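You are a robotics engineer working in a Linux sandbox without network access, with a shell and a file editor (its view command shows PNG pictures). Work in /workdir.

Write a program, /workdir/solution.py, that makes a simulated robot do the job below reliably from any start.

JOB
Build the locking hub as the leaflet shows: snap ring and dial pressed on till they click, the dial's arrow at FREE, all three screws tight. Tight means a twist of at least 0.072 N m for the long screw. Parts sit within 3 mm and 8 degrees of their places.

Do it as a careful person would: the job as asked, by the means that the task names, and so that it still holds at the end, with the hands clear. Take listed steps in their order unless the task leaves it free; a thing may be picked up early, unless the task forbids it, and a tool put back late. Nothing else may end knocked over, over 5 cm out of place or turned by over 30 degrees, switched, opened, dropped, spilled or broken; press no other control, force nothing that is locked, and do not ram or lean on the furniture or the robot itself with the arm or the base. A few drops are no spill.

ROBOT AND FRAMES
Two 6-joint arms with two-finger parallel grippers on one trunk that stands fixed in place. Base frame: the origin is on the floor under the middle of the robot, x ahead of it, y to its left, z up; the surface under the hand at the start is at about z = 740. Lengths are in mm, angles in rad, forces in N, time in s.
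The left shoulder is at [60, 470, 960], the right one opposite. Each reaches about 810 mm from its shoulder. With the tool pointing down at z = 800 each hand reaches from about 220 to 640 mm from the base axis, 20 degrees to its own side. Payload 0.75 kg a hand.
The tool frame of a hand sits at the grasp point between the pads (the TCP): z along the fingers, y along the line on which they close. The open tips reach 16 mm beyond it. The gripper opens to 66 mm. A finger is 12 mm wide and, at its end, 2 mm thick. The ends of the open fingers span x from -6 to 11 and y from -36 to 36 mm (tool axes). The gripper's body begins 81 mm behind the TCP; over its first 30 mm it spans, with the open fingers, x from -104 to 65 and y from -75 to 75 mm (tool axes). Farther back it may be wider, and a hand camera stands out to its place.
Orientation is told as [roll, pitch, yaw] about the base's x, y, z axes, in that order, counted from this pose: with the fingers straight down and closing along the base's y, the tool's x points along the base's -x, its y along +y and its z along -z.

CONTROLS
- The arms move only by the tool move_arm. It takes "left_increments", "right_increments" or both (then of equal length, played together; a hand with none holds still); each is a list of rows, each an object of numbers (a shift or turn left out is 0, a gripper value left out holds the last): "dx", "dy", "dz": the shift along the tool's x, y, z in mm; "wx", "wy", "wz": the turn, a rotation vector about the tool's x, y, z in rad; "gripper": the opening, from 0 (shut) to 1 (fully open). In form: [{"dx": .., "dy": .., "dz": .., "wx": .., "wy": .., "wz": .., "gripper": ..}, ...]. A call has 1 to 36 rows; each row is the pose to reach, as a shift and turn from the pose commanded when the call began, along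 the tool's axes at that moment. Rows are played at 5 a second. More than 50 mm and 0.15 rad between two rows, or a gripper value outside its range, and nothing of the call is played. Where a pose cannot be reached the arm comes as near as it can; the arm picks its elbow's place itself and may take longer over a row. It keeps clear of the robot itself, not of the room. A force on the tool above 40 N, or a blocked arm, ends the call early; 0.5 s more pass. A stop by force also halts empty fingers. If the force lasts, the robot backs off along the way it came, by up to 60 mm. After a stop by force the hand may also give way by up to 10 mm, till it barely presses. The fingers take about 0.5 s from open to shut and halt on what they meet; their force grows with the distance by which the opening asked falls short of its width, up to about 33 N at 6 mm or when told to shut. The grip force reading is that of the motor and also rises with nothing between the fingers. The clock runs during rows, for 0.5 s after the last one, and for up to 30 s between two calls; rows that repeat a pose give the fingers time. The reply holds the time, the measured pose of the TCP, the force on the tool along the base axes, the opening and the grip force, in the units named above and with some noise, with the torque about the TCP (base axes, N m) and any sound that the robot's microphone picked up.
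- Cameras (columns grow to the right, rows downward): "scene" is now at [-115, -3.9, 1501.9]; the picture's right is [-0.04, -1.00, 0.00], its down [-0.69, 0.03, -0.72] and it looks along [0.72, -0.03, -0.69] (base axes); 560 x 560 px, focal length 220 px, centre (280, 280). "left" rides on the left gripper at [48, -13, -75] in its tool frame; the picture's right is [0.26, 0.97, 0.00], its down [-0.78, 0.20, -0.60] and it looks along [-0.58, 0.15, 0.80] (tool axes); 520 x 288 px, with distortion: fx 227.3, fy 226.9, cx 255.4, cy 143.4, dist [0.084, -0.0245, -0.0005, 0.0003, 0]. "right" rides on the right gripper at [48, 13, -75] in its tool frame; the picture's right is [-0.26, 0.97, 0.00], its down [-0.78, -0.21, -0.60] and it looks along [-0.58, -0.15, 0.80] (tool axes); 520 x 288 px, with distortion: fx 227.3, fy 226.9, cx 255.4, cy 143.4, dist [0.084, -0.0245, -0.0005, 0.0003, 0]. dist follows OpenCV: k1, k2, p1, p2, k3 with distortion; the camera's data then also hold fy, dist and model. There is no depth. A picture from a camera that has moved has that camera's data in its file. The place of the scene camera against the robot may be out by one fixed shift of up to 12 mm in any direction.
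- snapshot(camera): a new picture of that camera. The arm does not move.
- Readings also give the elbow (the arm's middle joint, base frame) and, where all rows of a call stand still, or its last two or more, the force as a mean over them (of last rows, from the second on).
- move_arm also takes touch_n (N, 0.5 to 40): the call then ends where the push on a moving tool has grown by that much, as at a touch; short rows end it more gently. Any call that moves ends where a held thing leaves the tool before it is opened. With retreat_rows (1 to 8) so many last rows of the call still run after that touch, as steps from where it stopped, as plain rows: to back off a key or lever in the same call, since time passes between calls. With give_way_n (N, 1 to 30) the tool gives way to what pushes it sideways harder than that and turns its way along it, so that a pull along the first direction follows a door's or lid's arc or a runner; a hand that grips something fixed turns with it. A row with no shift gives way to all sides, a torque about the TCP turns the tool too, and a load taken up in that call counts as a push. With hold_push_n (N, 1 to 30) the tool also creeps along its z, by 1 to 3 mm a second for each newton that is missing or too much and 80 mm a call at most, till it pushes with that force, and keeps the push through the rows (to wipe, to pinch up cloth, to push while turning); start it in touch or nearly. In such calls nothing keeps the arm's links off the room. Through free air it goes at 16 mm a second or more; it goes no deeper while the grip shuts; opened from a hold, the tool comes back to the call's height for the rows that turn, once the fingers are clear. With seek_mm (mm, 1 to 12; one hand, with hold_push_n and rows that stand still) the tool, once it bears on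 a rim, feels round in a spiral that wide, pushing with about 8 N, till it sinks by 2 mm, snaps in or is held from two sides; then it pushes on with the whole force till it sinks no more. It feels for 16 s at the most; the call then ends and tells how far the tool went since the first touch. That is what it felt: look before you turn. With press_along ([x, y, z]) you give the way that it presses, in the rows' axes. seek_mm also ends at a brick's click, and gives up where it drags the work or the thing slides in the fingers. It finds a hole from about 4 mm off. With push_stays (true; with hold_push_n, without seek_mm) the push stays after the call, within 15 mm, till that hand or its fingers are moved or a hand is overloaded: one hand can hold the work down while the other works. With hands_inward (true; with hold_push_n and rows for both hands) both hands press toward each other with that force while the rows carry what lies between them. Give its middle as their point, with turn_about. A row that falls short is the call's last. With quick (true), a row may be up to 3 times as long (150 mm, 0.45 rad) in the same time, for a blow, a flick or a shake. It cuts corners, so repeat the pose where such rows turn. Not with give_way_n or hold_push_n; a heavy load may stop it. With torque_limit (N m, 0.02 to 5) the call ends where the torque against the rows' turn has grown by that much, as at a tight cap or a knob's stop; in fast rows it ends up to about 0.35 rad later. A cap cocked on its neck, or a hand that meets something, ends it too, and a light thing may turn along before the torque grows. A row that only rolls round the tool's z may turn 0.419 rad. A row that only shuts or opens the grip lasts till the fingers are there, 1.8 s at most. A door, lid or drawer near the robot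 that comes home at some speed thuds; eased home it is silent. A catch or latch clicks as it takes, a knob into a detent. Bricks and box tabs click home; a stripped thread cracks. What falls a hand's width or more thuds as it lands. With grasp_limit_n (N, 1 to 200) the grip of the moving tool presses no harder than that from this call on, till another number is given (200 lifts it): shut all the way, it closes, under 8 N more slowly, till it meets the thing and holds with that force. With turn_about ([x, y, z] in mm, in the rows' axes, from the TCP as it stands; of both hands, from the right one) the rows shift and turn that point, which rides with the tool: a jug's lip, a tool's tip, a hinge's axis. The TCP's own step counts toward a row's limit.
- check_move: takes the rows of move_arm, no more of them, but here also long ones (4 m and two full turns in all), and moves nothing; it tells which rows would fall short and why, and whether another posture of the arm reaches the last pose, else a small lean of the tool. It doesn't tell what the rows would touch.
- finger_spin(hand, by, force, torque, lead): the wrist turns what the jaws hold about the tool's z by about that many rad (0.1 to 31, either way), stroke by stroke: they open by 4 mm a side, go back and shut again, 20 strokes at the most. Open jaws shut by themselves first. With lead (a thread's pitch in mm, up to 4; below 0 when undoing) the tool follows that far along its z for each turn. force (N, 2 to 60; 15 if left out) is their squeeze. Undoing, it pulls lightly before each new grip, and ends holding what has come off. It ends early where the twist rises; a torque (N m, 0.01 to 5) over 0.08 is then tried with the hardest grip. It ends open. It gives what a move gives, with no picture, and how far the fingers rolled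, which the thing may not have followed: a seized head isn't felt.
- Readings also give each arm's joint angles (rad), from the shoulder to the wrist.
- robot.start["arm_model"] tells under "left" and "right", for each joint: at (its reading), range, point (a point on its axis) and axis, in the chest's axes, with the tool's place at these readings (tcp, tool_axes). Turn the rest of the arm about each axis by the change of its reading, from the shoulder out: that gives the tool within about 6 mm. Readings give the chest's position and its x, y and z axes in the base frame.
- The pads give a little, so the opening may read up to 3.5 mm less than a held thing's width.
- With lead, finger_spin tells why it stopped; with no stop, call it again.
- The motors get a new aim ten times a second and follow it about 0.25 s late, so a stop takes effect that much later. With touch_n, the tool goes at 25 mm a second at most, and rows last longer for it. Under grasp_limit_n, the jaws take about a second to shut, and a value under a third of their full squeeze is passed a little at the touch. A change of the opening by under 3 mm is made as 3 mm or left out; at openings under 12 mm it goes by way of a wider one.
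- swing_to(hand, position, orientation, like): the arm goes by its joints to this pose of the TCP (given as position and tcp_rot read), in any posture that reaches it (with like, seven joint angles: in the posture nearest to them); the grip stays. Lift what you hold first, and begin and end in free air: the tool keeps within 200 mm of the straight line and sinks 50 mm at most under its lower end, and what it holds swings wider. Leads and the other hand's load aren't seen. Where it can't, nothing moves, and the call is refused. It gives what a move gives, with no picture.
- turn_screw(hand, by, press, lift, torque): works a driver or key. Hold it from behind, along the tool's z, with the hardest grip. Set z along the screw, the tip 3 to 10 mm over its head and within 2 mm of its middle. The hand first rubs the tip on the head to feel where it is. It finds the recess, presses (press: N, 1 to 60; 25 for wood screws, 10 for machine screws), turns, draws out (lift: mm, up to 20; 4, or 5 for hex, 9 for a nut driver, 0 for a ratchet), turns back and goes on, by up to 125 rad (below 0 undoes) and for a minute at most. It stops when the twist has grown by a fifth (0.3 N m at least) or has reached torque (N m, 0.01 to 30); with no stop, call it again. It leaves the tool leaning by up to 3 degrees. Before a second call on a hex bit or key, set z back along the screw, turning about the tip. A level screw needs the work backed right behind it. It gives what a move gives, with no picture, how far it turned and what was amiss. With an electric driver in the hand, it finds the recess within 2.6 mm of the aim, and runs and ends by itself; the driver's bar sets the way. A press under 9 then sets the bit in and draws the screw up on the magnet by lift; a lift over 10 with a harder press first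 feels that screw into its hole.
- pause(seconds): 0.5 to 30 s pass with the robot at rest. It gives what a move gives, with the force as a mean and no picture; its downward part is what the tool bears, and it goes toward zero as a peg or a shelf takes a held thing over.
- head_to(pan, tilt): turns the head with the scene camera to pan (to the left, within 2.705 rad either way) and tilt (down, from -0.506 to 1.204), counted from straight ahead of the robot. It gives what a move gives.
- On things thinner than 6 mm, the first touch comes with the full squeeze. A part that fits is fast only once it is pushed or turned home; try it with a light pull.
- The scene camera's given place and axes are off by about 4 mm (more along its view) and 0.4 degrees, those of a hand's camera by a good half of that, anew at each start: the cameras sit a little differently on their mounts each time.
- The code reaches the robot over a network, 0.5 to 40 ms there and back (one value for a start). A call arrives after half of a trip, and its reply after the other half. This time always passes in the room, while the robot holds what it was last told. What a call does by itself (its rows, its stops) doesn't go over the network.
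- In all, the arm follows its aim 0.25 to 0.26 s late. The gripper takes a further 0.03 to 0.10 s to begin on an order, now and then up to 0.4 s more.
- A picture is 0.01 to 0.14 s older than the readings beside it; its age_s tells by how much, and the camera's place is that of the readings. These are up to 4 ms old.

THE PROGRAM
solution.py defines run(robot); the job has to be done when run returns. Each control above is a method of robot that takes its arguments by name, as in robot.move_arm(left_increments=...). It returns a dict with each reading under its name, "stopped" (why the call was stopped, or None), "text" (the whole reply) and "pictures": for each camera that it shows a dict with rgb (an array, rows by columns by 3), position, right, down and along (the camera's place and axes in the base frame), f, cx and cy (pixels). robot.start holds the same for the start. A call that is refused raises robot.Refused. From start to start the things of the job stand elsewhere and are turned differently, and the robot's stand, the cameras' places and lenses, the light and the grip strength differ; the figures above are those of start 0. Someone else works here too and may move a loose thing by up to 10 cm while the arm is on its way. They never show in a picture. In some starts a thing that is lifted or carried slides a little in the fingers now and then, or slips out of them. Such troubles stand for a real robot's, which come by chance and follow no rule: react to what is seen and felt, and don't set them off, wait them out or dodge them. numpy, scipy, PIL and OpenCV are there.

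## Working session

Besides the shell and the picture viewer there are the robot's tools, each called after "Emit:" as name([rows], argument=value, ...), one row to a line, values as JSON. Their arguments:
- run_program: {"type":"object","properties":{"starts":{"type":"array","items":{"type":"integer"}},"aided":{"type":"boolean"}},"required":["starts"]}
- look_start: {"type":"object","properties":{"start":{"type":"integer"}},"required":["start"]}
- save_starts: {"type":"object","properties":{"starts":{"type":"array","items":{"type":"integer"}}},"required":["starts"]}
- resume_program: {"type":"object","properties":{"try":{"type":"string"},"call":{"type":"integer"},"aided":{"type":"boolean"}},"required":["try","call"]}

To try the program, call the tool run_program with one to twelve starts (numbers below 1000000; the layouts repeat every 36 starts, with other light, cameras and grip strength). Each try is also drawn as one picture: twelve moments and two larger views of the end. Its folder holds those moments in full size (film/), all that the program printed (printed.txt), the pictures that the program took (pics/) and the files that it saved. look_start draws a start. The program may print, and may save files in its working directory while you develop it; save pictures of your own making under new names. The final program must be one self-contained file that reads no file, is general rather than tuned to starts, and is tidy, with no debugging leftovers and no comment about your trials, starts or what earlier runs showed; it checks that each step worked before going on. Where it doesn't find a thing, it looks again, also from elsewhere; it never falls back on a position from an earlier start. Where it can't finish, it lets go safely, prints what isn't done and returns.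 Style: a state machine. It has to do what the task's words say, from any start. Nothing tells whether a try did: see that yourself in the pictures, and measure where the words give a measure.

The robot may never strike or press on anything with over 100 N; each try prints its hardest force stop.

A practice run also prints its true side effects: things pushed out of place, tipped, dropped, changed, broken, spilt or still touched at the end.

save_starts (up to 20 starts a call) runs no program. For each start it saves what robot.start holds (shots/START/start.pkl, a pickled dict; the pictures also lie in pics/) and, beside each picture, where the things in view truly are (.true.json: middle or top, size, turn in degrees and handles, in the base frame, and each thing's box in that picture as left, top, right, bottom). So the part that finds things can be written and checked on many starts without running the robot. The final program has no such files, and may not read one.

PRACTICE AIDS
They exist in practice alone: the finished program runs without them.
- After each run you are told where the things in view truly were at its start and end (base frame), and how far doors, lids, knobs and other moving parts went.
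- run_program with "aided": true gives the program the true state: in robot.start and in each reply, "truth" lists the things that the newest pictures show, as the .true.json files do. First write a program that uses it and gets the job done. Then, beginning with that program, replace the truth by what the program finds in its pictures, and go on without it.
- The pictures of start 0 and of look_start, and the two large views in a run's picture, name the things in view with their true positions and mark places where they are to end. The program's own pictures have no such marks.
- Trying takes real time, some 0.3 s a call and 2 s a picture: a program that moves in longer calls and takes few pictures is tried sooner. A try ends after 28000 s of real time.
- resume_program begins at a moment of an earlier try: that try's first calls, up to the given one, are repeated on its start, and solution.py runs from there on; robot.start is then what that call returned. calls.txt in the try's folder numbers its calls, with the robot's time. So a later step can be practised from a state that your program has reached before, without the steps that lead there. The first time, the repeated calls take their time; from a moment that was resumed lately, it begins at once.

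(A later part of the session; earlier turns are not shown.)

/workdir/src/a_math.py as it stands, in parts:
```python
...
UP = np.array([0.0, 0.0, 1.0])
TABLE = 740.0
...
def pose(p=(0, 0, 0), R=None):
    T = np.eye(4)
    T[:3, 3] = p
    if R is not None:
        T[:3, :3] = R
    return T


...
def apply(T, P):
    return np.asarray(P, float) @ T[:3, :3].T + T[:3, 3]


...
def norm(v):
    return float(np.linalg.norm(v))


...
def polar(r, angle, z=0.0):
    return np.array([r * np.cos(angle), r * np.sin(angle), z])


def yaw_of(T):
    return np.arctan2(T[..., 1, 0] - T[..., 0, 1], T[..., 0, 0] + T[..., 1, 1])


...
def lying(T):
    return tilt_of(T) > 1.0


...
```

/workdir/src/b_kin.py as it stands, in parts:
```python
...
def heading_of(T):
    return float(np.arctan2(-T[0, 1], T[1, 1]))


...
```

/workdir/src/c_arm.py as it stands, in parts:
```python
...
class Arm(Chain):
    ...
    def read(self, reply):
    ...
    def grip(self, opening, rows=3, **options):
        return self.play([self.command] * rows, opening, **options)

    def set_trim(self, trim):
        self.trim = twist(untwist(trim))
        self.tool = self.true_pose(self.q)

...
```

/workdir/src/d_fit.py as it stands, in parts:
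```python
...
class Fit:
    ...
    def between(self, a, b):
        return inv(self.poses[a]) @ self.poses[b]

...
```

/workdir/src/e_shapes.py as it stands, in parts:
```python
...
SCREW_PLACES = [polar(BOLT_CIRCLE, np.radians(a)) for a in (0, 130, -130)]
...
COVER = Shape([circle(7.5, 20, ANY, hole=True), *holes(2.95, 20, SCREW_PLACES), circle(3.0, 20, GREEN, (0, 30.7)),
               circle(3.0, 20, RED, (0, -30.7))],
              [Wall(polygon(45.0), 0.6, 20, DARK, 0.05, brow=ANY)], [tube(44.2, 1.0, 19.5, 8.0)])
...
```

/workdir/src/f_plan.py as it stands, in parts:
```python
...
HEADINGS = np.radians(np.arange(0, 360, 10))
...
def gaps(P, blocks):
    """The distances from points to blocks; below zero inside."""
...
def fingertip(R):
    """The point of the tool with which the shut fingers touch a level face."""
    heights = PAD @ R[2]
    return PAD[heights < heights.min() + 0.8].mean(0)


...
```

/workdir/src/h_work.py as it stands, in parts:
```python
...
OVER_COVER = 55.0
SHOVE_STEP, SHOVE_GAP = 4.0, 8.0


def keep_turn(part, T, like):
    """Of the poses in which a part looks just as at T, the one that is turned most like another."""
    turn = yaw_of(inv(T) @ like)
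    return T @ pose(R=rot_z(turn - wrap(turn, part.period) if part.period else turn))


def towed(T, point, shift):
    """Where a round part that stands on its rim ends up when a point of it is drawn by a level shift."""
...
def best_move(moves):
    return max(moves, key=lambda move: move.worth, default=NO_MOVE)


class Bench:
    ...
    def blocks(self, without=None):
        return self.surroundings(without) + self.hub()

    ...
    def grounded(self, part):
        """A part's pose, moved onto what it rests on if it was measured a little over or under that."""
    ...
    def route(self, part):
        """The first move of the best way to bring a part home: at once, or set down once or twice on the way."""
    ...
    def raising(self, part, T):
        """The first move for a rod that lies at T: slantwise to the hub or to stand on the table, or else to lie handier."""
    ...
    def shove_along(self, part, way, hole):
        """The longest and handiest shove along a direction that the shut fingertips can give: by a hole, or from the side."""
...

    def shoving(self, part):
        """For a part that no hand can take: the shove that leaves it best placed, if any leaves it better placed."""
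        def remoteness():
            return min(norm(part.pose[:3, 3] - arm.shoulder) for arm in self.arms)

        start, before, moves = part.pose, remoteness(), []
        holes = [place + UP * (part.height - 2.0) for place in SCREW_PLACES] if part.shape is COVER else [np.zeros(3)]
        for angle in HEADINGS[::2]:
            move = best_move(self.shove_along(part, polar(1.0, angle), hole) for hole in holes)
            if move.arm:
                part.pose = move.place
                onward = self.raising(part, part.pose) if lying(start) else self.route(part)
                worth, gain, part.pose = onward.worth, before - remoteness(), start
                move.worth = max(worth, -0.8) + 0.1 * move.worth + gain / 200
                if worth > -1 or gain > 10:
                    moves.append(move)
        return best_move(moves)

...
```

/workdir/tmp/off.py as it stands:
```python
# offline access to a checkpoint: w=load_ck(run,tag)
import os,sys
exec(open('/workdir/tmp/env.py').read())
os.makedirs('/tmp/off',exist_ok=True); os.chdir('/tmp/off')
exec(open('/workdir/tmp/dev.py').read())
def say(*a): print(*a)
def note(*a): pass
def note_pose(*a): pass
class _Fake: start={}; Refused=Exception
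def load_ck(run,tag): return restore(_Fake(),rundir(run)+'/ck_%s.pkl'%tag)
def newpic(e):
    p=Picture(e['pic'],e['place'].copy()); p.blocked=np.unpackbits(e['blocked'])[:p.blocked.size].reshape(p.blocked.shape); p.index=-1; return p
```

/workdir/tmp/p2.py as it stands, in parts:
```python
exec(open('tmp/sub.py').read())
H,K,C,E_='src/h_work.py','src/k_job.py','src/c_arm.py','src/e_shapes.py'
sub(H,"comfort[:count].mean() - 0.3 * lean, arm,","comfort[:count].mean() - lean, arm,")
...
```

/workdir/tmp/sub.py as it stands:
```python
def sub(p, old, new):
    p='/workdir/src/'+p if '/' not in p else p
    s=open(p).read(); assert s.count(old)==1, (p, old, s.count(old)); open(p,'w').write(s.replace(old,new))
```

```bash
cd /workdir; cat src/c_arm.py; cat tmp/map.py
```

```text
# ---------------------------------------------------------------- arms

OPENING = 66.0
ROW_KEYS = ("dx", "dy", "dz", "wx", "wy", "wz")
FRICTION = np.array([0.0022, 0.014, 0.006, 0.002, 0.003, 0.003])
REVERSAL = np.array([0.0008, 0.004, 0.002, 0.0015, 0.0015, 0.0015])
STICKING = np.array([0.004, 0.018, 0.015, 0.012, 0.015])
OUT_OF_REACH = "out of reach"
PINCH = np.array([3.0, 0.0, 14.0])


class Trouble(Exception):
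    """A step did not work out."""


class Arm(Chain):
    """Drives one arm to true poses.

    Each joint trails its motor's aim by a band of friction, so the aim leads in the way that the joint is
    to go. What is left of the miss after a free move goes into `command`, the pose believed commanded.
    """

    def __init__(self, robot, side):
        super().__init__(side)
        self.robot, self.side = robot, side
        self.mount, self.blank = nominal_mount(self.sign), None
        self.way = np.zeros(6)
        self.held, self.partner, self.heard = None, None, False
        self.rest = pose([300, -400 * self.sign, 980], tool_axes(0.2 * self.sign, 0))
        self.read(robot.start)
        self.goal = self.q.copy()
        self.command = self.nominal(self.q)

    def read(self, reply):
        roll, pitch, yaw = reply[self.side + "_tcp_rot"]
        self.q = self.solve(pose(reply[self.side + "_position"], rot_z(yaw) @ rot_y(pitch) @ rot_x(roll) @ TOOL_DOWN))
        self.tool = self.true_pose(self.q)
        self.width = float(reply[self.side + "_gripper_width"])
        self.squeeze = float(reply[self.side + "_finger_force"])
        self.force = np.array(reply[self.side + "_wrist_force"], float)
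        self.reply = reply
        self.heard |= any(line.startswith("heard") and ("snap" in line or "click" in line)
                          for line in reply["text"].splitlines())

    def rows(self, poses):
        """Poses as rows, whose turns run on past half a circle."""
        steps = [np.zeros(6)]
        for T in poses:
            step = untwist(inv(self.command) @ T)
            other_way = np.r_[step[:3], step[3:] - 2 * np.pi * unit(step[3:])]
            steps.append(min((step, other_way), key=lambda row: norm((row - steps[-1])[3:])))
        return [dict(zip(ROW_KEYS, map(float, step))) for step in steps[1:]]

    def can_follow(self, path):
        """Whether the robot finds a list of joint readings in reach, and clear of itself."""
        rows = self.rows([self.nominal(q) for q in path[::-1 - len(path) // 36][::-1]])
        return "fall short" not in self.robot.check_move(**{self.side + "_increments": rows})["text"]

    def play(self, aims, opening=None, **options):
        """Plays poses as rows; tells why they were stopped, if they were."""
        poses = [self.command]
        for T in aims:
            step = untwist(inv(poses[-1]) @ T)
            n = int(np.ceil(max(norm(step[:3]) / 47.0, norm(step[3:]) / 0.14, 1e-6)))
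            poses += [poses[-1] @ twist(step * k / n) for k in range(1, n)] + [T]
        for first in range(1, len(poses), 36):
            chunk = poses[first:first + 36]
            rows = self.rows(chunk)
            if opening is not None:
                rows[0]["gripper"] = float(np.clip(opening / OPENING, 0, 1))
            self.read(self.robot.move_arm(**{self.side + "_increments": rows}, **options))
            self.partner.read(self.reply)
            self.command = chunk[-1]
            stopped = self.reply["stopped"] or "as far as the arm can" in self.reply["text"] and OUT_OF_REACH
            if stopped:
                self.goal, self.command = self.q.copy(), self.nominal(self.q)
                return stopped
        return None

    def follow(self, path, opening=None, free=True, **options):
        """Runs through a list of joint readings. `free` tells that the tool touches nothing at the end."""
        aims, last = [], self.q if free else self.goal
        for q in path:
            turning = np.where(np.sign(q - last) == self.way, True, abs(q - last) > REVERSAL)
            self.way, last = np.where(turning, np.sign(q - last), self.way), np.where(turning, q, last)
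            aims.append(self.nominal(q + FRICTION * self.way))
        self.goal = path[-1]
        stopped = self.play(aims, opening, **options)
        if free and not stopped:
            here, wanted = self.nominal(self.q), self.nominal(self.goal)
            shift, turn = here[:3, 3] - wanted[:3, 3], rot_log(here[:3, :3] @ wanted[:3, :3].T)
            shift = np.clip(shift * (0.5 + 0.5 * abs(shift) / (abs(shift) + 3.0)), -8.0, 8.0)
            turn *= 0.4 + 0.5 * norm(turn) / (norm(turn) + 0.02)
            self.command = pose(self.command[:3, 3] + shift, rot_exp(turn) @ self.command[:3, :3])
        return stopped

    def line_path(self, start, end, speed):
        """Joint readings along a straight line, `speed` mm apart at most."""
        shift, turn = end[:3, 3] - start[:3, 3], rot_log(start[:3, :3].T @ end[:3, :3])
        n = int(np.ceil(max(norm(shift), 300.0 * norm(turn)) / speed - 1e-6))
        return [self.joints(pose(start[:3, 3] + shift * k / n, start[:3, :3] @ rot_exp(turn * k / n)))
                for k in range(1, n + 1)]

    @staticmethod
    def joint_path(start, end, speed=42.0):
        """Joint readings from one posture to another, easing in and out."""
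        n = int(np.ceil((abs(end - start) * [650, 650, 450, 300, 350, 300]).max() / speed)) + 2
        steps = np.cumsum(np.minimum(np.minimum(np.arange(1, n + 1), np.arange(n, 0, -1)), 3.0))
        return [start + (end - start) * s / steps[-1] for s in steps]

    def line(self, T, speed=20.0, opening=None, free=True, **options):
        path = self.line_path(self.tool if free else self.true_pose(self.goal), T, speed)
        return self.follow(path or [self.joints(T)], opening, free, **options)

    def miss(self, T, point):
        """By how much a point that rides on the tool is off the place where pose T would put it."""
        return apply(self.tool, point) - apply(T, point)

    def lead_in(self, T, point, drop, up):
        """A move of the joints that ends at a pose, coming down with a slight turn so that none of them sticks."""
        centre, turns = apply(T, point), [rot_exp(0.03 * unit(np.array(v) - 1.0)) for v in np.ndindex(3, 3, 3)]
        starts = np.array([pose(centre + up * drop + R @ (T[:3, 3] - centre), R @ T[:3, :3]) for R in turns])
        moves = self.joints(T) - np.array([self.joints(S) for S in starts])
        slip = np.minimum(abs(moves[:, :5]) / STICKING, 1.3)
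        overreach = np.maximum(self.stretch(starts) - FULL_STRETCH - 3.0, 0)
        return moves[(slip.min(1) + 0.2 * slip.mean(1) - overreach).argmax()]

    def approach(self, T, point, within, short=3.0, drop=14.0, up=UP):
        """Comes down toward a pose, again and again till a point of the tool stops close over its place.

        Gives the joint readings on this way as a function of the height over the pose.
        """
        q, move = self.joints(T), self.lead_in(T, point, drop, up)

        def way(height):
            return q - move * height / drop

        for k in range(6):
            if self.follow([way(1.1 * drop)] * 3 + [way(height) for height in np.linspace(drop, short, 6)[1:]]):
                raise Trouble("the hand met something on its way down")
            miss = self.miss(self.true_pose(self.goal), point)
            if norm(miss[:2]) < within + 0.1 * k and abs(miss[2]) < 1.0 + 0.3 * k:
                break
        say('   approach', k, miss @ rot_z(self.azimuth(T[:3, 3])))
        return way

    def sink(self, T, point, until, most):
        """Goes down over a pose till a point of the tool is `until` over its place, or `most` N move it no farther."""
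        height, push = self.miss(T, point)[2], 0.0
        while height > until and push <= most:
            if push:
                stopped = self.press(shifted(T, UP * (height - 1.0)), point, -UP * push, rows=2)
            else:
                stopped = self.line(shifted(T, UP * max(height - 6.0, until - 3.0)), 2.5, free=False)
            before, height = height, self.miss(T, point)[2]
            say('    push %.0f' % push, self.miss(T, point) @ rot_z(self.azimuth(T[:3, 3])), 'F', np.round(self.force @ rot_z(self.azimuth(T[:3, 3]))), 'w', self.width, extra(self.reply)[:80])
            if stopped:
                break
            push = max(push - 3.0, 0.0) if before - height > (0.7 if push else 2.5) else push + 3.0
        return height

    def relax(self):
        """Takes the load off the tool where it stands."""
        self.press(self.tool, PINCH, [0, 0, 0], rows=2)

    def rise(self, by):
        if self.line(self.raised(self.tool, self.tool[2, 3] + by), 6.0):
            raise Trouble("the hand did not come up freely")

    def press(self, T, point, force, torque=(0, 0, 0), rows=1, **options):
        """Aims at a pose, and beyond it by as much as gives this load at a point of the tool and no other."""
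        self.goal = self.joints(T)
        lead = FRICTION * self.way + self.strain(self.goal, point, np.array(force, float), np.array(torque, float))
        start, aim = self.solve(self.command), self.goal + lead
        return self.play([self.nominal(start + (aim - start) * k / rows) for k in range(1, rows + 1)], **options)

    def sweep(self, poses, point, force, **options):
        """Runs through poses while a point of the tool bears on something with this force."""
        aims = []
        for q in map(self.joints, poses):
            strain = self.strain(q, point, force, np.zeros(3))
            self.way, self.goal = np.sign(np.where(abs(q - self.goal) > REVERSAL, q - self.goal, strain)), q
            aims.append(self.nominal(q + strain + FRICTION * self.way * np.where(self.way * strain < 0, 0.6, 1.0)))
        return self.play(aims, **options)

    def draw(self, T, point, shift, push):
        """Draws a point of the tool, which bears down on something, from pose T by a level shift, as gently as it goes."""
        start, way, gone, pull = apply(self.tool, point), unit(shift), 0.0, 0.5
        while gone < norm(shift) and pull < 1.5 * push:
            ahead = shifted(T, way * (gone + 1.0) + UP * (self.miss(T, point)[2] - 1.0))
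            if self.sweep([ahead] * 2, point, way * pull - UP * push):
                break
            before, gone = gone, way @ (apply(self.tool, point) - start)
            pull += 0.4 * (gone - before < 0.5)
            say('    step pull %.1f gone %.1f of %.1f' % (pull, gone, norm(shift)), apply(self.tool, point) - start)

    def unwind(self):
        """If the wrist is straight, flipped or wound up, lifts the hand and swings the arm to its rest."""
        q = np.delete(self.reply[self.side + "_joint angles"], 2)
        if q[4] < 0.1 or abs(q[[3, 5]]).max() > 2.97:
            self.swing_to(np.clip(q - [0, 0.3, 0, 0, 0, 0], -2.97, 2.97))
            self.swing_to(self.joints(self.rest))

    def swing_to(self, q):
        T = self.nominal(q)
        angles = Rotation.from_matrix(T[:3, :3] @ TOOL_DOWN).as_euler("xyz")
        self.read(self.robot.swing_to(hand=self.side, position=T[:3, 3].tolist(), orientation=angles.tolist(),
                                      like=np.insert(q, 2, 0).tolist()))
        self.goal, self.command = q, T

    def grip(self, opening, rows=3, **options):
        return self.play([self.command] * rows, opening, **options)

    def set_trim(self, trim):
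        self.trim = twist(untwist(trim))
        self.tool = self.true_pose(self.q)

    def holds(self):
        """Whether the part that was taken is still between the fingers; a screw may have slid from its head to its shank."""
        if not self.held or self.squeeze < 4.0 or self.width < 2.5:
            return False
        return abs(self.width - self.held.width) < (5.0 if self.held.part.shape is SCREW else 2.0 + 0.1 * self.held.width)

    def sees(self, T, P):
        """Which points the camera would see past the open fingers from pose T."""
        return self.blank.clear(self.blank.pixels(apply(inv(T @ self.mount), P)))

    def hulls(self):
        """The corners of the fingers' pieces, and of those of the hand behind them."""
        fingers = [points for hull in FINGER_HULLS for points in on_fingers(hull, self.width)]
        return [apply(self.tool, points) for points in fingers + HAND_HULLS]

    def learn_camera(self):
        """Measures how the camera sits on the hand, by the open fingers in its picture."""
        score, mount = fit_mount(self.robot.snapshot(camera=self.side)["pictures"][self.side], self.sign, self.width)
        say('mount', self.side, round(score, 2))
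        if score > 0.5:
            self.mount = mount
        self.blank = self.look()
        return score > 0.5

    def look(self, *others):
        """A picture from the hand's camera, with its own fingers and these other hands masked."""
        picture = Picture(self.robot.snapshot(camera=self.side)["pictures"][self.side], self.tool @ self.mount, self.side)
        for hull in self.hulls()[:-len(HAND_HULLS)] + [hull for other in others for hull in other.hulls()]:
            picture.cover(hull)
        return picture
exec(open('/workdir/tmp/off.py').read())
def draw_map(w,extra=(),name='/workdir/tmp/v.png',S=0.9):
    xs,ys=np.arange(800,150,-1/S),np.arange(620,-620,-1/S)
    P=np.stack(np.meshgrid(xs,ys,TABLE-1,indexing='ij'),-1)[:,:,0]
    img=np.full(P.shape[:2]+(3,),255,np.uint8)
    B=np.array(w.blocks()[1:])
    h=np.zeros(P.shape[:2])
    for b in B: h=np.where(gaps(P,[b])[...,0]<0,np.maximum(h,b[6]-TABLE),h)
    img[h>0]=(220-np.clip(h[h>0],0,90)*2)[:,None]
    px=lambda p:(int((620-p[1])*S),int((800-p[0])*S))
    for g in w.tabletop[w.margin>25]: cv2.circle(img,px(g),0,(0,160,0))
    for a in w.arms:
        for r in (500,560,620,680): cv2.circle(img,px(a.shoulder),int(r*S),(255,120,0),1)
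    for p in w.loose():
        if p.pose is not None: cv2.putText(img,p.name.split()[-1],px(p.pose[:3,3]),0,0.4,(0,0,255))
    for e in extra: cv2.circle(img,px(e),4,(255,0,255),-1)
    cv2.imwrite(name,img)
if __name__=='__main__':
    w=load_ck(sys.argv[1],sys.argv[2]); draw_map(w); print(w.base.pose[:3,3])
```

```bash
cd /workdir; export OMP_NUM_THREADS=1 OPENBLAS_NUM_THREADS=1; python3 tmp/map.py 064_start20 c0; cp tmp/v.png tmp/v20.png; python3 tmp/map.py 064_start28 c0; cp tmp/v.png tmp/v28.png; python3 -c "
import cv2,numpy as np
a=cv2.imread('tmp/v20.png');b=cv2.imread('tmp/v28.png');cv2.imwrite('tmp/v.png',np.vstack([a,b]))"; cat src/i_survey.py
```

```text
[544.8  133.06 770.  ]
[492.15 -16.39 770.  ]


# ---------------------------------------------------------------- finding things

FAR_VIEWS = [(0.0, 0.0, 210), (-0.8, 0.3, 210), (0.8, 0.3, 210), (0.0, 0.45, 300)]
NEAR_VIEWS = [(0.0, 0.6, 150), (-0.8, 0.3, 150), (0.8, 0.3, 150)]
OVERLOOKS = [(200, 560, 0.25), (200, 490, 0.8), (200, 350, 0.25), (200, 210, 0.25), (200, 70, 0.8), (200, 70, 0.25),
             (330, 70, -0.3), (400, 140, -0.3), (470, 210, -0.3), (470, 140, 0.8), (470, 280, 0.8), (470, 350, -0.3),
             (470, 420, -0.3), (470, 490, -0.3), (330, 490, -0.3), (330, 350, -0.3)]
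CELL = 3.0
TILE = 20
GRID = np.stack(np.meshgrid(np.arange(170, 900, CELL), np.arange(-760, 760, CELL), TABLE, indexing="ij"), -1)[:, :, 0]
FAR_OFF = np.array([1.5, 1.5, 1.5, 0.006, 0.006, 0.006])
RESTING = np.array([6.0, 6.0, 3.0, 0.012, 0.012, 0.15])
IN_HOLDER = np.array([6.0, 6.0, 3.0, 0.04, 0.04, 0.03])
LEANING = np.array([6.0, 6.0, 4.0, 0.1, 0.1, 0.15])
TILTS = [rot_exp(polar(tilt, a)) for tilt in (0.22, 0.48) for a in np.arange(8) * np.pi / 4]


def view_worth(picture, P):
    """How well a picture shows these points: best from near and from above, and not at all if they are hidden."""
    ray = picture.pose[:3, 3] - P
    distance = np.linalg.norm(ray, axis=-1)
    return picture.clear(picture.project(P)) * (ray[..., 2] / distance) * np.minimum(300.0 / distance, 1.3) ** 2


def best_views(pictures, P, count=3, hiding=()):
    """The few pictures that show some points best and well; one at least."""
    views = []
    for picture in pictures:
        worth = view_worth(picture, P)
        for other in hiding if worth.any() else ():
            worth = worth * (1 - 0.7 * other.shape.hides(P, picture.pose[:3, 3]))
        views.append((-worth.mean() * (worth > 0).mean() * (worth.max() > 0.15), picture))
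    return ranked(views)[:np.clip(sum(cost < -0.03 for cost, _ in views), 1, count)]


def table_colour(pictures, middle):
    """The commonest colour of the table round a point, as one camera sees it."""
    P = GRID[::4, ::4][np.linalg.norm((GRID[::4, ::4] - middle) / [200, 450, 1e3], np.inf, -1) < 1]
    worth = np.array([view_worth(picture, P) for picture in pictures])
    tones = np.array([sample(picture.tones, picture.project(P[None]))[0] for picture in pictures])
    tones = tones[worth.argmax(0), np.arange(len(P))][worth.max(0) > 0.2]
    alike = cdist(*[tones - 0.8 * (tones @ LIGHT)[:, None]] * 2) < 4.0
    return np.median(tones[alike[alike.sum(1).argmax()]], 0)


def table_maps(pictures, middle):
    """Tells for the grid where it has the colour of the table round a point, where that of wood, and where edges show.

    From here on, the pictures' tones count from the table's.
    """
    usual = {side: table_colour([picture for picture in pictures if picture.side == side], middle) for side in ("left", "right")}
    worth = np.array([np.float32(view_worth(picture, GRID)) for picture in pictures])
    good, votes = worth > np.maximum(0.5 * worth.max(0), 0.08), 0.0
    for picture, counts in zip(pictures, good):
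        picture.tones -= usual[picture.side]
        change = ndimage.gaussian_filter(picture.tones, (0.8, 0.8, 0))
        light = change @ LIGHT
        alike = np.linalg.norm(change - light[..., None], axis=-1) < 5.5
        alike &= abs(light - np.median(np.append(light[alike], 0))) < 30.0
        edgy = np.hypot(*np.gradient(picture.blurred, axis=(0, 1))).max(-1) * (picture.blocked == 0) > 3.0
        marks = np.float32(np.dstack([alike, change @ BLUE < -28.0, ndimage.maximum_filter(edgy, 9)]))
        votes = votes + counts * np.moveaxis(sample(marks, picture.project(GRID)), -1, 0)
    return votes > np.array([0.6, 0.6, 0.45])[:, None, None] * good.sum(0)


def table_margin(bare):
    """How far the grid's points lie inside the table's edge."""
    patches, _ = ndimage.label(ndimage.binary_opening(bare, iterations=4))
    largest = patches == np.bincount(patches[patches > 0]).argmax()
    inside = cv2.fillConvexPoly(np.zeros(bare.shape, np.uint8), cv2.convexHull(cv2.findNonZero(np.uint8(largest))), 1)
    return CELL * ndimage.distance_transform_edt(np.pad(inside, 1))[1:-1, 1:-1]


def footprint(mask, half, turns, allowed):
    """How well a mask over the grid fills a rectangle on the table, with none of it round about, and at which pose."""
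    ticks = np.arange(-int(norm(half) / CELL) - 5, int(norm(half) / CELL) + 6) * CELL
    P, found = np.stack(np.meshgrid(ticks, ticks, -1e3, indexing="ij"), -1)[:, :, 0], []
    for turn in turns:
        depth = gaps(P, [block(pose(R=rot_z(turn)), 0.0, half=half)])[..., 0]
        inside, outside = (depth > -25) & (depth < -2), (depth > 2) & (depth < 12)
        value = allowed * cv2.filter2D(mask.astype(np.float32), -1, inside / inside.sum() - outside / outside.sum())
        found.append((value.max(), pose(GRID.reshape(-1, 3)[value.argmax()], rot_z(turn))))
    return best_of(found)


def likely_places(shape, attitudes, pictures, floor, wanted, count):
    """The poses over the wanted points of the grid at which a shape's outline lies best on the pictures' edges."""
    value = np.zeros((len(attitudes), 3, *wanted.shape))
    for row, column in product(range(0, wanted.shape[0], TILE), range(0, wanted.shape[1], TILE)):
        tile = np.s_[row:row + TILE, column:column + TILE]
        P = floor[tile][wanted[tile]]
        for (j, picture), (k, A) in product(enumerate(best_views(pictures, P) if len(P) else []), enumerate(attitudes)):
            value[k, j][tile][wanted[tile]] = agreement(shape, picture, shifted(A, P.mean(0)), P - P.mean(0))
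    value = np.sort(ndimage.maximum_filter(value, (1, 1, 3, 3)) + 0.1 * value, 1)
    value = 0.65 * value[:, 2] + 0.35 * value[:, 1]
    best = value.max(0) * wanted
    tops = np.argwhere((best == ndimage.maximum_filter(best, 9)) & (best > 0.15))
    return ranked((-best[i, j], shifted(attitudes[value[:, i, j].argmax()], floor[i, j])) for i, j in tops)[:count]


def rod_bonus(fit, rod):
    """What adds to a rod's score.

    Lying, it is not of wood, its edges end with it, and a screw's head is its lighter end. A pin that stands is dark.
    """
    views = {view: view.pose @ fit.between(view, rod) for view in fit.poses if isinstance(view, Picture)}
    axis = np.arange(3, 24, 3)[None, :, None] * UP
    tones = np.array([np.median(sample(view.tones, view.project(apply(T, axis)))[0], 0) for view, T in views.items()])
    if lying(fit.poses[rod]):
        length = rod.shape.tubes[0, 5] + 4.0
        onward = np.mean([agreement(rod.shape, view, T, np.outer([-length, length], T[:3, 2])) for view, T in views.items()], 0)
        ends = np.add.outer([0.0, length - 3.0], np.arange(-5, 6))[..., None] * UP
        tip, head = np.mean([(sample(view.tones, view.project(apply(T, ends))) @ LIGHT).max(1) for view, T in views.items()], 0)
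        heading = (rod.shape is SCREW) * np.clip((head - tip) / 150.0, -0.15, 0.05)
        return heading - 0.25 * np.mean(tones @ BLUE < -15.0) - max(onward.max() - 0.12, 0)
    return (rod.shape is PIN) * (0.35 * np.mean(abs(tones @ LIGHT + 52.0) < 16.0) - 0.2)


def confirm(shape, pictures, guesses, span, sigmas, period=0.0, hiding=()):
    """The score and the pose of a shape near some guesses, by the pictures that show that place best."""
    outline, count = shape.outline(1e3 * UP + 300.0), 5 if shape is PIN else 3
    views, found = best_views(pictures, apply(guesses[0], outline[::5, :3]), count, hiding), []
    for start in spots(shape, views[:1], guesses, span, sigmas, period, 3 + len(guesses) // 4, hiding)[:4] + guesses[:1]:
        thing = Thing(shape, start)
        doubts = {thing: doubt(sigmas, thing, pose(start[:3, 3])), **{view: doubt(FAR_OFF, view, start) for view in views}}
        fit = Fit([thing], views, doubts, (4, 2), hiding=hiding)
        found.append((fit.score(least=0.4 * count * len(outline)) + rod_bonus(fit, thing), fit.poses[thing]))
    return best_of(found)


def spot_leaning(part, picture, place, span, hiding=()):
    """The score and the pose of a part that leans some way or other, with its lowest point about as high as a place."""
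    return spot(part.shape, [picture], [part.laid(R, place) for R in TILTS], span, LEANING, part.period, 10, hiding)


class Survey(Bench):
    """Finds the base, the parts and what they stand on, in pictures from the hands' cameras."""

    def __init__(self, robot):
        super().__init__(robot)
        self.area, self.stores = None, {}

    def overlook(self, arm, x, y, heading=0.25):
        """A picture from high over a place on the arm's side of the table; after a setback, from a little elsewhere."""
        T = pose([x + abs(120 * self.whim()), -arm.sign * (y + abs(200 * self.whim())), 965], tool_axes(heading * arm.sign, 0))
        self.use(arm)
        self.travel(arm, arm.leant(T, arm.mount[:3, 3]), OPENING)
        return arm.look(arm.partner)

    def find_base(self):
        """Looks for the base from over the table, from one place after another; tells which arm saw it."""
        for (x, y), arm in product(((220, 130), (360, 130), (300, 320)), self.arms):
            picture = self.overlook(arm, x, y)
            guesses = [pose([x + 210, -arm.sign * (y - 110), FLANGE], rot_z(turn)) for turn in (0, 0.09, -0.09)]
            score, found = spot(BASE, [picture], guesses, 160, [15, 15, 15, 0.07, 0.07, 0.1], tries=10)
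            say('base pic', picture.index, 'score %.2f' % score, untwist(found) * DEG)
            if score > SEEN:
                self.base.pose, self.sightings = pose([*found[:2, 3], FLANGE], rot_z(yaw_of(found))), []
                return arm
        raise Trouble("the base is not found")

    def gauge(self, arm, wishes, base_doubt=1e-3):
        """Measures an arm's errors by looking at the base from several sides; gives the pictures."""
        self.use(arm)
        pictures = []
        for wish in wishes:
            known = any(hand is arm for hand, *_ in self.sightings)
            views = [(abs(np.array([turn, lean, distance]) - wish) @ [1, 2, 0.012] + self.whim(), T)
                     for distance in range(150, 331, 30)
                     for turn, lean, T in viewpoints(arm, self.base.pose[:3, 3], distance, self.blocks())]
            self.travel(arm, ranked(views), OPENING)
            span, sigmas = (16, [6, 6, 6, 0.04, 0.04, 0.04]) if known else (60, [20, 20, 15, 0.08, 0.08, 0.1])
            pictures.append(arm.look(arm.partner))
            self.locate(arm, pictures[-1], arm.q, span, sigmas)
            self.calibrate(base_doubt)
        if sum(hand is arm for hand, *_ in self.sightings) < 3:
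            raise Trouble("the base is not seen well")
        return pictures

    def survey(self):
        """Looks over the whole table, and finds what stands on it."""
        for arm in self.arms:
            arm.set_trim(np.eye(4))
        pictures = []
        for arm in self.arms:
            pictures += [self.overlook(arm, *place) for place in OVERLOOKS] + self.gauge(arm, FAR_VIEWS[1:3])
        bare, wood, edgy = table_maps(pictures, self.base.pose[:3, 3])
        if not self.find_fixtures(pictures, bare, wood) and not self.floors:
            raise Trouble("the board and the screws' holder are not found")
        self.find_parts(pictures, edgy, bare)

    def find_fixtures(self, pictures, bare, wood):
        """Finds the table's edge, the board, the screws' holder and the leaflet; tells whether it did."""
        margin, turns, sigmas = table_margin(bare), np.arange(-1.55, 1.6, 0.05), [10, 10, 2, 0.005, 0.005, 0.05]
        _, guess = footprint(wood & (margin > 0), (75, 100), turns, margin > 50)
        first, board = best_of(confirm(BOARD, pictures, [guess @ pose(R=rot_z(turn))], 16, sigmas) for turn in (0, np.pi))
        beside = gaps(GRID, [block(board, FLANGE, half=(75, 100))])[..., 0] > 10
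        _, guess = footprint(wood & beside & (margin > 0), (30, 70), turns, margin > 50)
        second, holder = confirm(HOLDER, pictures, [guess @ pose(R=rot_z(turn)) for turn in (0, 0.08, -0.08)], 25, sigmas)
        behind = (margin > 0) & (GRID[..., 0] > self.base.pose[0, 3] + 150)
        _, leaflet = footprint(~bare, (96, 210), np.arange(-0.5, 0.51, 0.04), behind)
        say('fixtures %.2f %.2f' % (first, second), *[np.r_[T[:3, 3], np.degrees(yaw_of(T))] for T in (board, holder, leaflet)])
        self.found = board, holder, leaflet
        if min(first, second) < SEEN:
            return False
        board, holder = (pose([*T[:2, 3], TABLE], rot_z(yaw_of(T))) for T in (board, holder))
        self.stores = {WASHER: [board @ pose([-35, 10, 24])], SNAP_RING: [board @ pose([-40, -60, 24])],
                       PIN: [board @ pose([x, 69.6, 12]) for x in (-35.4, 35.4)],
                       SCREW: [holder @ pose([0, y, 12]) for y in (-40, 0, 40)]}
        self.floors = [block(board, TABLE + 12, half=(75, 100)), block(board @ pose([0, 70, 0]), TABLE + 18, half=(50, 14)),
                       block(self.stores[WASHER][0], TABLE + 24, 11), block(self.stores[SNAP_RING][0], TABLE + 24, 8),
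                       block(holder, TABLE + 12, half=(30, 70))]
        self.holders[SCREW] = block(holder, TABLE + 52, half=(15, 60))
        self.tall = [block(leaflet, TABLE + 53 * (k + 1), half=(105 - 17 * k, 230)) for k in range(5)]
        self.area, sparse = (margin > 10) & (GRID[..., 0] < 780), np.s_[::5, ::5]
        self.tabletop, self.margin = GRID[sparse][self.area[sparse]], margin[sparse][self.area[sparse]]
        return True

    def others(self, part):
        """What a part cannot stand in the midst of."""
        known = [other for other in (*self.parts, self.driver) if other.pose is not None and other is not part]
        holders = [holder for shape, holder in self.holders.items() if shape is not part.shape]
        return [block(self.base.pose, FLANGE + 33, 14), *self.tall, *holders, *map(self.outline, known)]

    def possible(self, part, T):
        hull = part.hull(T)
        if lying(T) and gaps(hull.mean(0), self.grounds()[1:]).min() < 1.5:
            return False
        on_hub = part.dropped and hull[:, 2].min() > FLANGE - 3
        return on_hub or gaps(np.r_[hull.mean(0)[:2], TABLE], self.others(part)).min() > 0.4 * part.radius

    def in_store(self, part, T):
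        return any(norm((T - store)[:3, 3]) < 9 and not lying(T) for store in self.stores.get(part.shape, []))

    def credit(self, part, T):
        """What adds to the score of a part's pose: that its store is there, less the times that it was doubted there."""
        return 0.15 * self.in_store(part, T) - 0.12 * sum(norm((part.hull(T).mean(0) - place)[:2]) < 10 for place in part.doubted)

    def weigh_up(self, part, pictures, guesses, floor):
        """The scores and the poses of a part near some guesses. Beside a step, it may lean on that."""
        hiding = [Clutter(self.blocks(part))]
        found = [confirm(part.shape, pictures, [T], 9, LEANING if part.leans(T) else RESTING, part.period, hiding) for T in guesses]
        found = [(score + self.credit(part, T), T) for score, T in found if self.possible(part, T)]
        for k, T in enumerate(ranked((-score, T) for score, T in found if score > 0.18)[:4]):
            place = part.hull(T).mean(0)
            heights = floor[np.hypot(*(floor - place)[..., :2].T).T < part.radius + 22][:, 2]
            if np.ptp(heights) > 0 and not part.rod and (k == 0 or best_of(found)[0] < SURE):
                guesses = [part.laid(R, [*place[:2], heights.min()]) for R in TILTS]
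                score, S = confirm(part.shape, pictures, guesses, 15, LEANING, part.period, hiding)
                found += [(score - 0.04, S)] * bool(part.leans(S) and self.possible(part, S))
        return found

    def seek_on_hub(self, part, pictures):
        """The scores and the poses of a part that may have fallen on the hub."""
        axes = part.attitudes()[-1] if part.rod else [np.eye(3), *TILTS]
        places = [self.base.pose[:3, 3] + UP * height for height in np.arange(part.entry, max(part.entry - 30, -3), -7.0)]
        return [confirm(part.shape, pictures, [part.laid(R, place) for R in axes], 48, LEANING, part.period) for place in places]

    def seek_streak(self, screw, pictures, marked, wanted, floor):
        """The scores and the poses of a screw that lies where a thin streak marks the bare table."""
        fill, T = footprint(marked, (37, 8), np.arange(24) * np.pi / 24, wanted & (floor[..., 2] < TABLE + 1))
        turns = yaw_of(T) + np.add.outer([0, np.pi], [-0.06, 0, 0.06]).ravel()
        guesses = [screw.laid(rot_z(turn) @ rot_y(np.pi / 2), T[:3, 3]) for turn in turns]
        say('  streak %.2f' % fill, T[:2, 3])
        return [(score + np.clip(fill - 0.3, 0, 0.3), S) for score, S in self.weigh_up(screw, pictures, guesses, floor)]

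    def follow_lead(self, part):
        """Takes a part to be at the next place at which it may have been seen."""
        part.leads = [T for T in part.leads if self.possible(part, T)]
        part.pose = part.leads.pop(0) if part.leads else None
        if part is self.driver and part.pose is not None:
            self.holders[DRIVER] = block(part.pose, TABLE + 40, 36)

    def doubt_place(self, part, gone=False):
        """Lets the other places at which a part may have been seen have their turn, and this one last or not at all."""
        part.doubted += [part.hull(part.pose).mean(0)] * part.rod
        if part.leads or gone:
            part.leads += [part.pose] * (not gone)
            self.follow_lead(part)

    def find_parts(self, pictures, edgy, bare):
        """Finds each loose part: where it was, or else, the large ones first, in its store or anywhere on the table."""
        to_edge = CELL * ndimage.distance_transform_edt(~edgy)
        floor = GRID + UP * np.max([(gaps(GRID - UP, [ground]) < 0) * (ground[6] - TABLE) for ground in self.grounds()], 0)
        for part in self.loose():
            score, T = best_of(self.weigh_up(part, pictures, [] if part.pose is None else [part.pose], floor))
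            if part.pose is not None: say(' expected', part.name, '%.2f' % score); part.score = score
            part.pose = T if score > SEEN else None
        for part in sorted((part for part in self.loose() if part.pose is None), key=lambda part: -part.radius):
            wanted = self.area & (to_edge < part.radius)
            for other in self.others(part):
                wanted &= gaps(GRID, [other])[..., 0] > 0.5 * part.radius
            found = self.weigh_up(part, pictures, self.stores.get(part.shape, []), floor)
            if part.shape is SCREW and best_of(found)[0] < SURE:
                found += self.seek_streak(part, pictures, edgy | ~bare, wanted, floor)
            for axes in part.attitudes()[part.shape is SCREW and part.dropped:]:
                if best_of(found)[0] < SURE:
                    attitudes = [part.laid(R, np.zeros(3)) for R in axes]
                    places = likely_places(part.shape, attitudes, pictures, floor, wanted, 6 + len(axes))
                    found += self.weigh_up(part, pictures, places, floor)
            if part.dropped and best_of(found)[0] < SURE:
                found += self.seek_on_hub(part, pictures)
            part.leads, least = [], max(UNSEEN, best_of(found)[0] - 0.25)
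            for T in ranked((-score, T) for score, T in found if score > least):
                if len(part.leads) < 5 and all(norm((T - lead)[:2, 3]) > 12 for lead in part.leads):
                    part.leads.append(T)
            if best_of(found)[0] > SEEN:
                self.follow_lead(part)
            part.score = best_of(found)[0]; say(' sought', part.name, '%.2f' % part.score, len(part.leads), None if part.pose is None else (np.round(part.pose[:3, 3]), round(np.degrees(tilt_of(part.pose)))), '' if part.pose is None else truth_of(self, part, part.pose))
        for part in self.loose():
            if part.pose is None:
                self.follow_lead(part)
```

View /workdir/tmp/v.png

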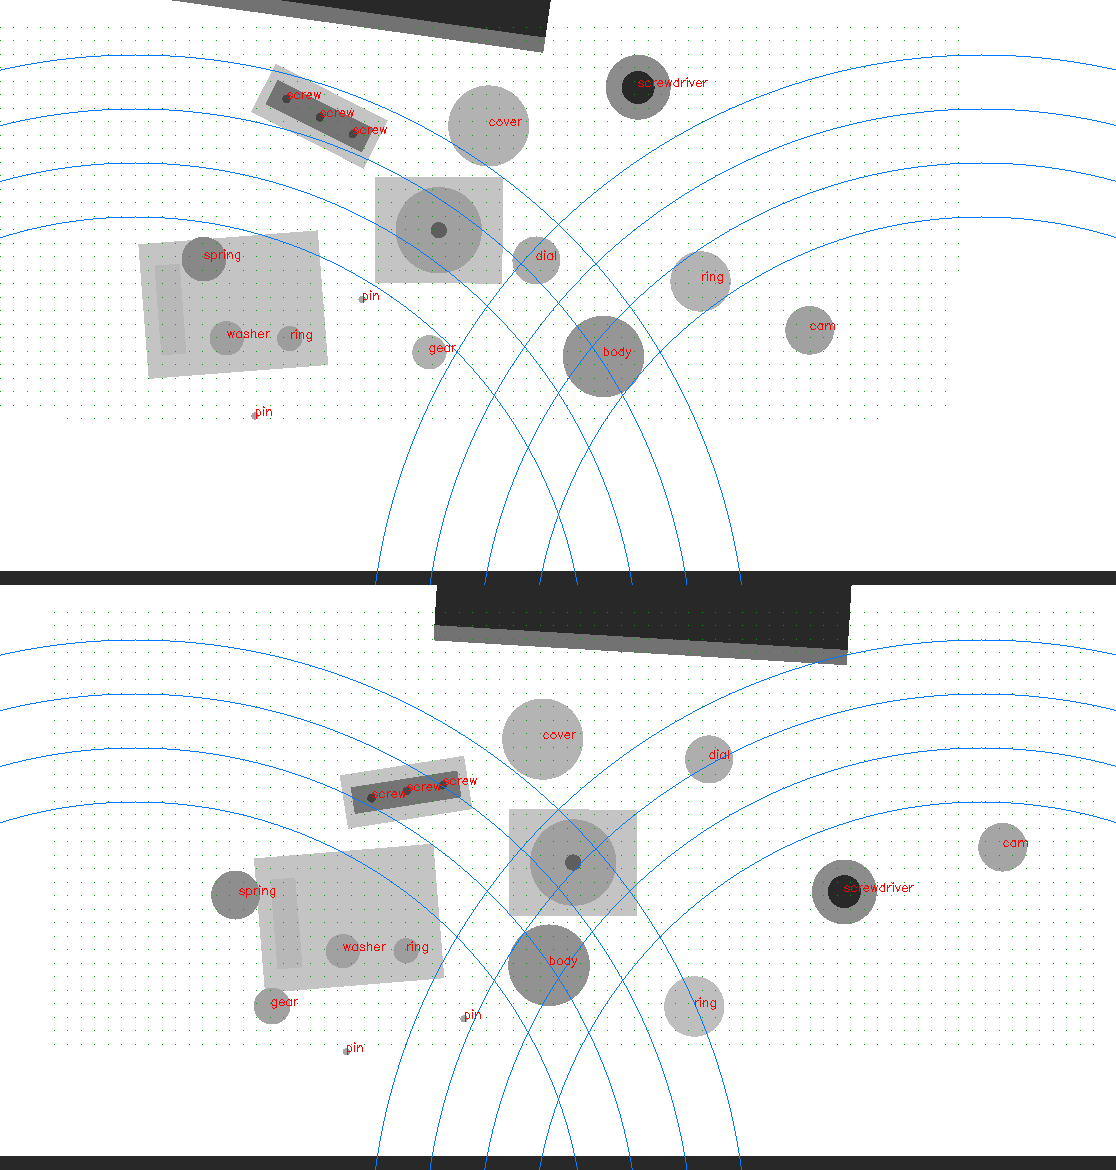

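```bash
cd /workdir; export OMP_NUM_THREADS=1 OPENBLAS_NUM_THREADS=1; cat > /tmp/e1.py <<'EOF'
exec(open('/workdir/tmp/sub.py').read())
sub('src/h_work.py','''    def shoving(self, part):
        """For a part that no hand can take: the shove that leaves it best placed, if any leaves it better placed."""
        def remoteness():
            return min(norm(part.pose[:3, 3] - arm.shoulder) for arm in self.arms)

        start, before, moves = part.pose, remoteness(), []
        holes = [place + UP * (part.height - 2.0) for place in SCREW_PLACES] if part.shape is COVER else [np.zeros(3)]
        for angle in HEADINGS[::2]:
            move = best_move(self.shove_along(part, polar(1.0, angle), hole) for hole in holes)
            if move.arm:
                part.pose = move.place
                onward = self.raising(part, part.pose) if lying(start) else self.route(part)
                worth, gain, part.pose = onward.worth, before - remoteness(), start
''','''    def remoteness(self, part):
        """For the grid, how far a part would be from a shoulder: out of easy reach, by the way round what stands between."""
        reach = np.min([np.hypot(*(GRID - arm.shoulder)[..., :2].T).T for arm in self.arms], 0)
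        toll = 12.0 * (gaps(GRID, self.blocks(part)[1:]).min(-1) < part.radius + 4.0)
        way, steps = reach + 3.0 * np.maximum(reach - 590.0, 0), CELL * np.hypot(*np.mgrid[-2:3, -2:3])
        for _ in range(70):
            way = np.minimum(way, ndimage.grey_erosion(way, structure=-steps) + toll)
        return way

    def shoving(self, part):
        """For a part that no hand can take: the shove that leaves it best placed, if any leaves it better placed."""
        start, remoteness, moves = part.pose, self.remoteness(part), []
        holes = [place + UP * (part.height - 2.0) for place in (0, *SCREW_PLACES)] if part.shape is COVER else [np.zeros(3)]
        for angle in HEADINGS[::2]:
            move = best_move(self.shove_along(part, polar(1.0, angle), hole) for hole in holes)
            if move.arm:
                part.pose = move.place
                onward = self.raising(part, part.pose) if lying(start) else self.route(part)
                worth, gain, part.pose = onward.worth, remoteness[cell_of(start)] - remoteness[cell_of(move.place)], start
''')
sub('src/i_survey.py','''CELL = 3.0
TILE = 20
GRID = np.stack(np.meshgrid(np.arange(170, 900, CELL), np.arange(-760, 760, CELL), TABLE, indexing="ij"), -1)[:, :, 0]
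''','''TILE = 20
''')
sub('src/h_work.py','''SHOVE_STEP, SHOVE_GAP = 4.0, 8.0

''','''SHOVE_STEP, SHOVE_GAP = 4.0, 8.0
CELL = 3.0
GRID = np.stack(np.meshgrid(np.arange(170, 900, CELL), np.arange(-760, 760, CELL), TABLE, indexing="ij"), -1)[:, :, 0]


def cell_of(T):
    """The index of the grid's point that lies nearest under a pose."""
    return abs(GRID[:, 0, 0] - T[0, 3]).argmin(), abs(GRID[0, :, 1] - T[1, 3]).argmin()

''')
EOF
python3 /tmp/e1.py
cat > tmp/t24.py <<'EOF'
exec(open('/workdir/tmp/off.py').read())
def say(*a): pass
def chain(w,c,n=6):
    for k in range(n):
        t0=time.time(); r=w.route(c)
        if r.worth>=-1:
            print('   route %.2f'%r.worth,r.arm.side,'lean %.2f'%np.arccos(-r.grip[2,2]),None if r.place is None else r.place[:2,3],'drag'*r.dragged,'%.0fs'%(time.time()-t0),flush=True)
            if not r.dragged: return True
            c.pose=r.place; continue
        m=w.shoving(c)
        if not m.arm: print('   STUCK at',c.pose[:2,3],'%.0fs'%(time.time()-t0),flush=True); return False
        tip=apply(m.grip,fingertip((c.pose@m.grip)[:3,:3]))
        print('   shove %.2f'%m.worth,m.arm.side,'lean %.2f'%np.arccos(-m.grip[2,2]),'head %.0f'%np.degrees(heading_of(c.pose@m.grip)),'hole r %.0f'%norm(tip[:2]),m.shift[:2],m.place[:2,3],'%.0fs'%(time.time()-t0),flush=True)
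        c.pose=m.place
if __name__=='__main__':
    w=load_ck(sys.argv[1],sys.argv[2]); c=w.parts[9]
    for a in w.arms: a.set_trim(np.eye(4))
    c.pose=w.grounded(c); print(c.pose[:3,3]); chain(w,c)
EOF
(python3 tmp/t24.py 064_start20 c9 > /tmp/a20.txt 2>&1 &) ; python3 tmp/t24.py 064_start28 c9; sleep 20; cat /tmp/a20.txt
```

```text
[629.1   18.38 740.24]
   shove -0.40 left lean 0.53 head -30 hole r 38 [-27.58  23.14] [602.77  42.7 ] 32s
   STUCK at [602.77  42.7 ] 21s
[661.34  78.16 740.25]
   STUCK at [661.34  78.16] 11s
```

```bash
cd /workdir; export OMP_NUM_THREADS=1 OPENBLAS_NUM_THREADS=1; cat > tmp/t25.py <<'EOF'
exec(open('/workdir/tmp/off.py').read())
def say(*a): pass
for run in ('064_start28','064_start20'):
  for tag in ('c9','c6'):
    w=load_ck(run,tag); c=w.parts[9]
    for a in w.arms: a.set_trim(np.eye(4))
    c.pose=w.grounded(c); print(run,tag,c.pose[:3,3],np.degrees(yaw_of(c.pose)))
    rem=w.remoteness(c); print('rem',rem[cell_of(c.pose)])
    holes=[place + UP * (c.height - 2.0) for place in (0, *SCREW_PLACES)]
    for angle in HEADINGS[::2]:
        ms=[w.shove_along(c,polar(1.0,angle),h) for h in holes]
        m=best_move(ms)
        if m.arm: print('  %3.0f'%np.degrees(angle),[round(x.worth,1) for x in ms],m.arm.side,'lean %.2f'%np.arccos(-m.grip[2,2]),'head %.0f'%np.degrees(heading_of(c.pose@m.grip)),m.place[:2,3],'rem %.0f'%rem[cell_of(m.place)])
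EOF
python3 tmp/t25.py
```

```text
064_start28 c9 [629.1   18.38 740.24] -97.9715827476365
rem 854.5964665612651
   40 [-9.0, -9.0, -9.0, np.float64(1.3)] left lean 0.53 head -30 [641.19  29.94] rem 855
   60 [-9.0, -9.0, -9.0, np.float64(1.7)] left lean 0.54 head -38 [636.2   42.38] rem 845
   80 [-9.0, -9.0, -9.0, np.float64(1.7)] left lean 0.53 head -21 [627.09  44.42] rem 835
  100 [-9.0, -9.0, -9.0, np.float64(1.8)] left lean 0.53 head -30 [619.98  42.57] rem 829
  120 [-9.0, -9.0, -9.0, np.float64(1.9)] left lean 0.53 head -30 [613.49  41.25] rem 826
  140 [-9.0, -9.0, -9.0, np.float64(2.2)] left lean 0.53 head -30 [602.77  42.7 ] rem 818
  160 [-9.0, -9.0, -9.0, np.float64(2.1)] left lean 0.53 head -30 [602.77  33.16] rem 830
  180 [-9.0, -9.0, -9.0, np.float64(2.0)] left lean 0.54 head -38 [602.94  24.86] rem 836
  200 [-9.0, -9.0, -9.0, np.float64(2.0)] left lean 0.54 head -38 [603.26  15.78] rem 845
  220 [-9.0, -9.0, -9.0, np.float64(2.0)] left lean 0.54 head -38 [605.59   3.99] rem 853
  240 [-9.0, -9.0, -9.0, np.float64(1.6)] left lean 0.54 head -38 [618.78  -3.45] rem 847
064_start28 c6 [629.1   18.38 740.24] -97.9715827476365
rem 854.5964665612651
    0 [-9.0, -9.0, -9.0, np.float64(1.4)] left lean 0.77 head -13 [646.83  13.68] rem 869
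   20 [-9.0, -9.0, -9.0, np.float64(1.5)] left lean 0.77 head -13 [646.34  21.67] rem 864
   40 [-9.0, -9.0, -9.0, np.float64(1.9)] left lean 0.77 head -4 [649.35  39.95] rem 847
   60 [-9.0, -9.0, -9.0, np.float64(1.9)] left lean 0.65 head -4 [637.82  48.3 ] rem 844
   80 [-9.0, -9.0, -9.0, np.float64(2.0)] left lean 0.65 head -13 [627.09  44.42] rem 835
  100 [-9.0, -9.0, -9.0, np.float64(2.0)] left lean 0.65 head -13 [618.72  46.13] rem 828
  120 [-9.0, -9.0, -9.0, np.float64(2.3)] left lean 0.65 head -13 [606.91  51.17] rem 816
  140 [-9.0, np.float64(1.0), -9.0, np.float64(2.3)] left lean 0.65 head -21 [602.77  42.7 ] rem 818
  160 [-9.0, np.float64(1.7), -9.0, np.float64(2.2)] left lean 0.65 head -21 [602.77  33.16] rem 830
  180 [-9.0, np.float64(1.8), -9.0, np.float64(2.2)] left lean 0.65 head -21 [602.94  24.86] rem 836
  200 [-9.0, np.float64(2.0), -9.0, np.float64(2.3)] left lean 0.65 head -21 [603.26  15.78] rem 845
  220 [np.float64(1.3), np.float64(2.3), -9.0, np.float64(2.5)] left lean 0.65 head -21 [603.11   2.75] rem 849
  240 [np.float64(0.9), np.float64(2.8), -9.0, np.float64(2.4)] right lean 0.78 head 49 [602.56 -42.26] rem 804
  260 [-9.0, np.float64(3.4), -9.0, np.float64(1.9)] right lean 0.78 head 49 [614.6 -68.4] rem 784
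  280 [-9.0, np.float64(3.3), -9.0, np.float64(1.5)] right lean 0.78 head 49 [636.84 -67.87] rem 802
  300 [-9.0, np.float64(3.1), -9.0, -9.0] right lean 0.78 head 41 [657.6  -58.43] rem 825
  320 [-9.0, np.float64(1.1), -9.0, -9.0] right lean 0.78 head 41 [639.69   3.35] rem 858
  340 [-9.0, -9.0, -9.0, np.float64(1.2)] left lean 0.77 head -13 [647.68   6.99] rem 866
064_start20 c9 [661.34  78.16 740.25] -128.04831018111184
rem 820.0313092997523
064_start20 c6 [661.34  78.16 740.25] -128.04831018111184
rem 821.5509701457819
   60 [-9.0, -9.0, -9.0, np.float64(2.6)] left lean 0.54 head -24 [681.11 136.43] rem 830
   80 [-9.0, -9.0, -9.0, np.float64(2.6)] left lean 0.54 head -33 [664.43 132.43] rem 818
  100 [-9.0, -9.0, -9.0, np.float64(2.0)] left lean 0.54 head -42 [655.39 109.59] rem 833
  240 [-9.0, -9.0, -9.0, np.float64(1.4)] left lean 0.66 head -59 [655.35  56.47] rem 799
  260 [-9.0, -9.0, -9.0, np.float64(1.2)] left lean 0.66 head -59 [661.13  55.57] rem 803
  280 [-9.0, -9.0, -9.0, np.float64(1.2)] left lean 0.66 head -50 [665.89  54.61] rem 804
```

```bash
cd /workdir; export OMP_NUM_THREADS=1 OPENBLAS_NUM_THREADS=1; (for t in c6 c0; do python3 tmp/t24.py 064_start20 $t; done > /tmp/a20.txt 2>&1 &) ; for t in c6 c0; do python3 tmp/t24.py 064_start28 $t; done; sleep 45; cat /tmp/a20.txt
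```

```text
[629.1   18.38 740.24]
   shove -0.11 right lean 0.78 head 49 hole r 37 [-15.28 -86.66] [614.6 -68.4] 28s
   shove 1.00 right lean 0.54 head 36 hole r 38 [-18.   -31.18] [605.74 -88.44] 23s
   route 0.65 right lean 0.35 [ 365. -400.]  1s
[629.42  17.45 740.4 ]
   shove -0.10 right lean 0.77 head 49 hole r 37 [-15.28 -86.66] [614.92 -69.33] 24s
   shove 1.33 right lean 0.53 head 36 hole r 38 [-18.   -31.18] [606.05 -89.33] 20s
   route 0.99 right lean 0.35 None  1s
[661.34  78.16 740.25]
   shove -0.55 left lean 0.66 head -59 hole r 37 [-14.   -24.25] [655.35  56.47] 18s
   STUCK at [655.35  56.47] 11s
[660.65  77.56 740.15]
   shove -0.43 left lean 0.78 head -59 hole r 37 [ -9.72 -55.15] [661.22  26.01] 16s
   STUCK at [661.22  26.01] 7s
```

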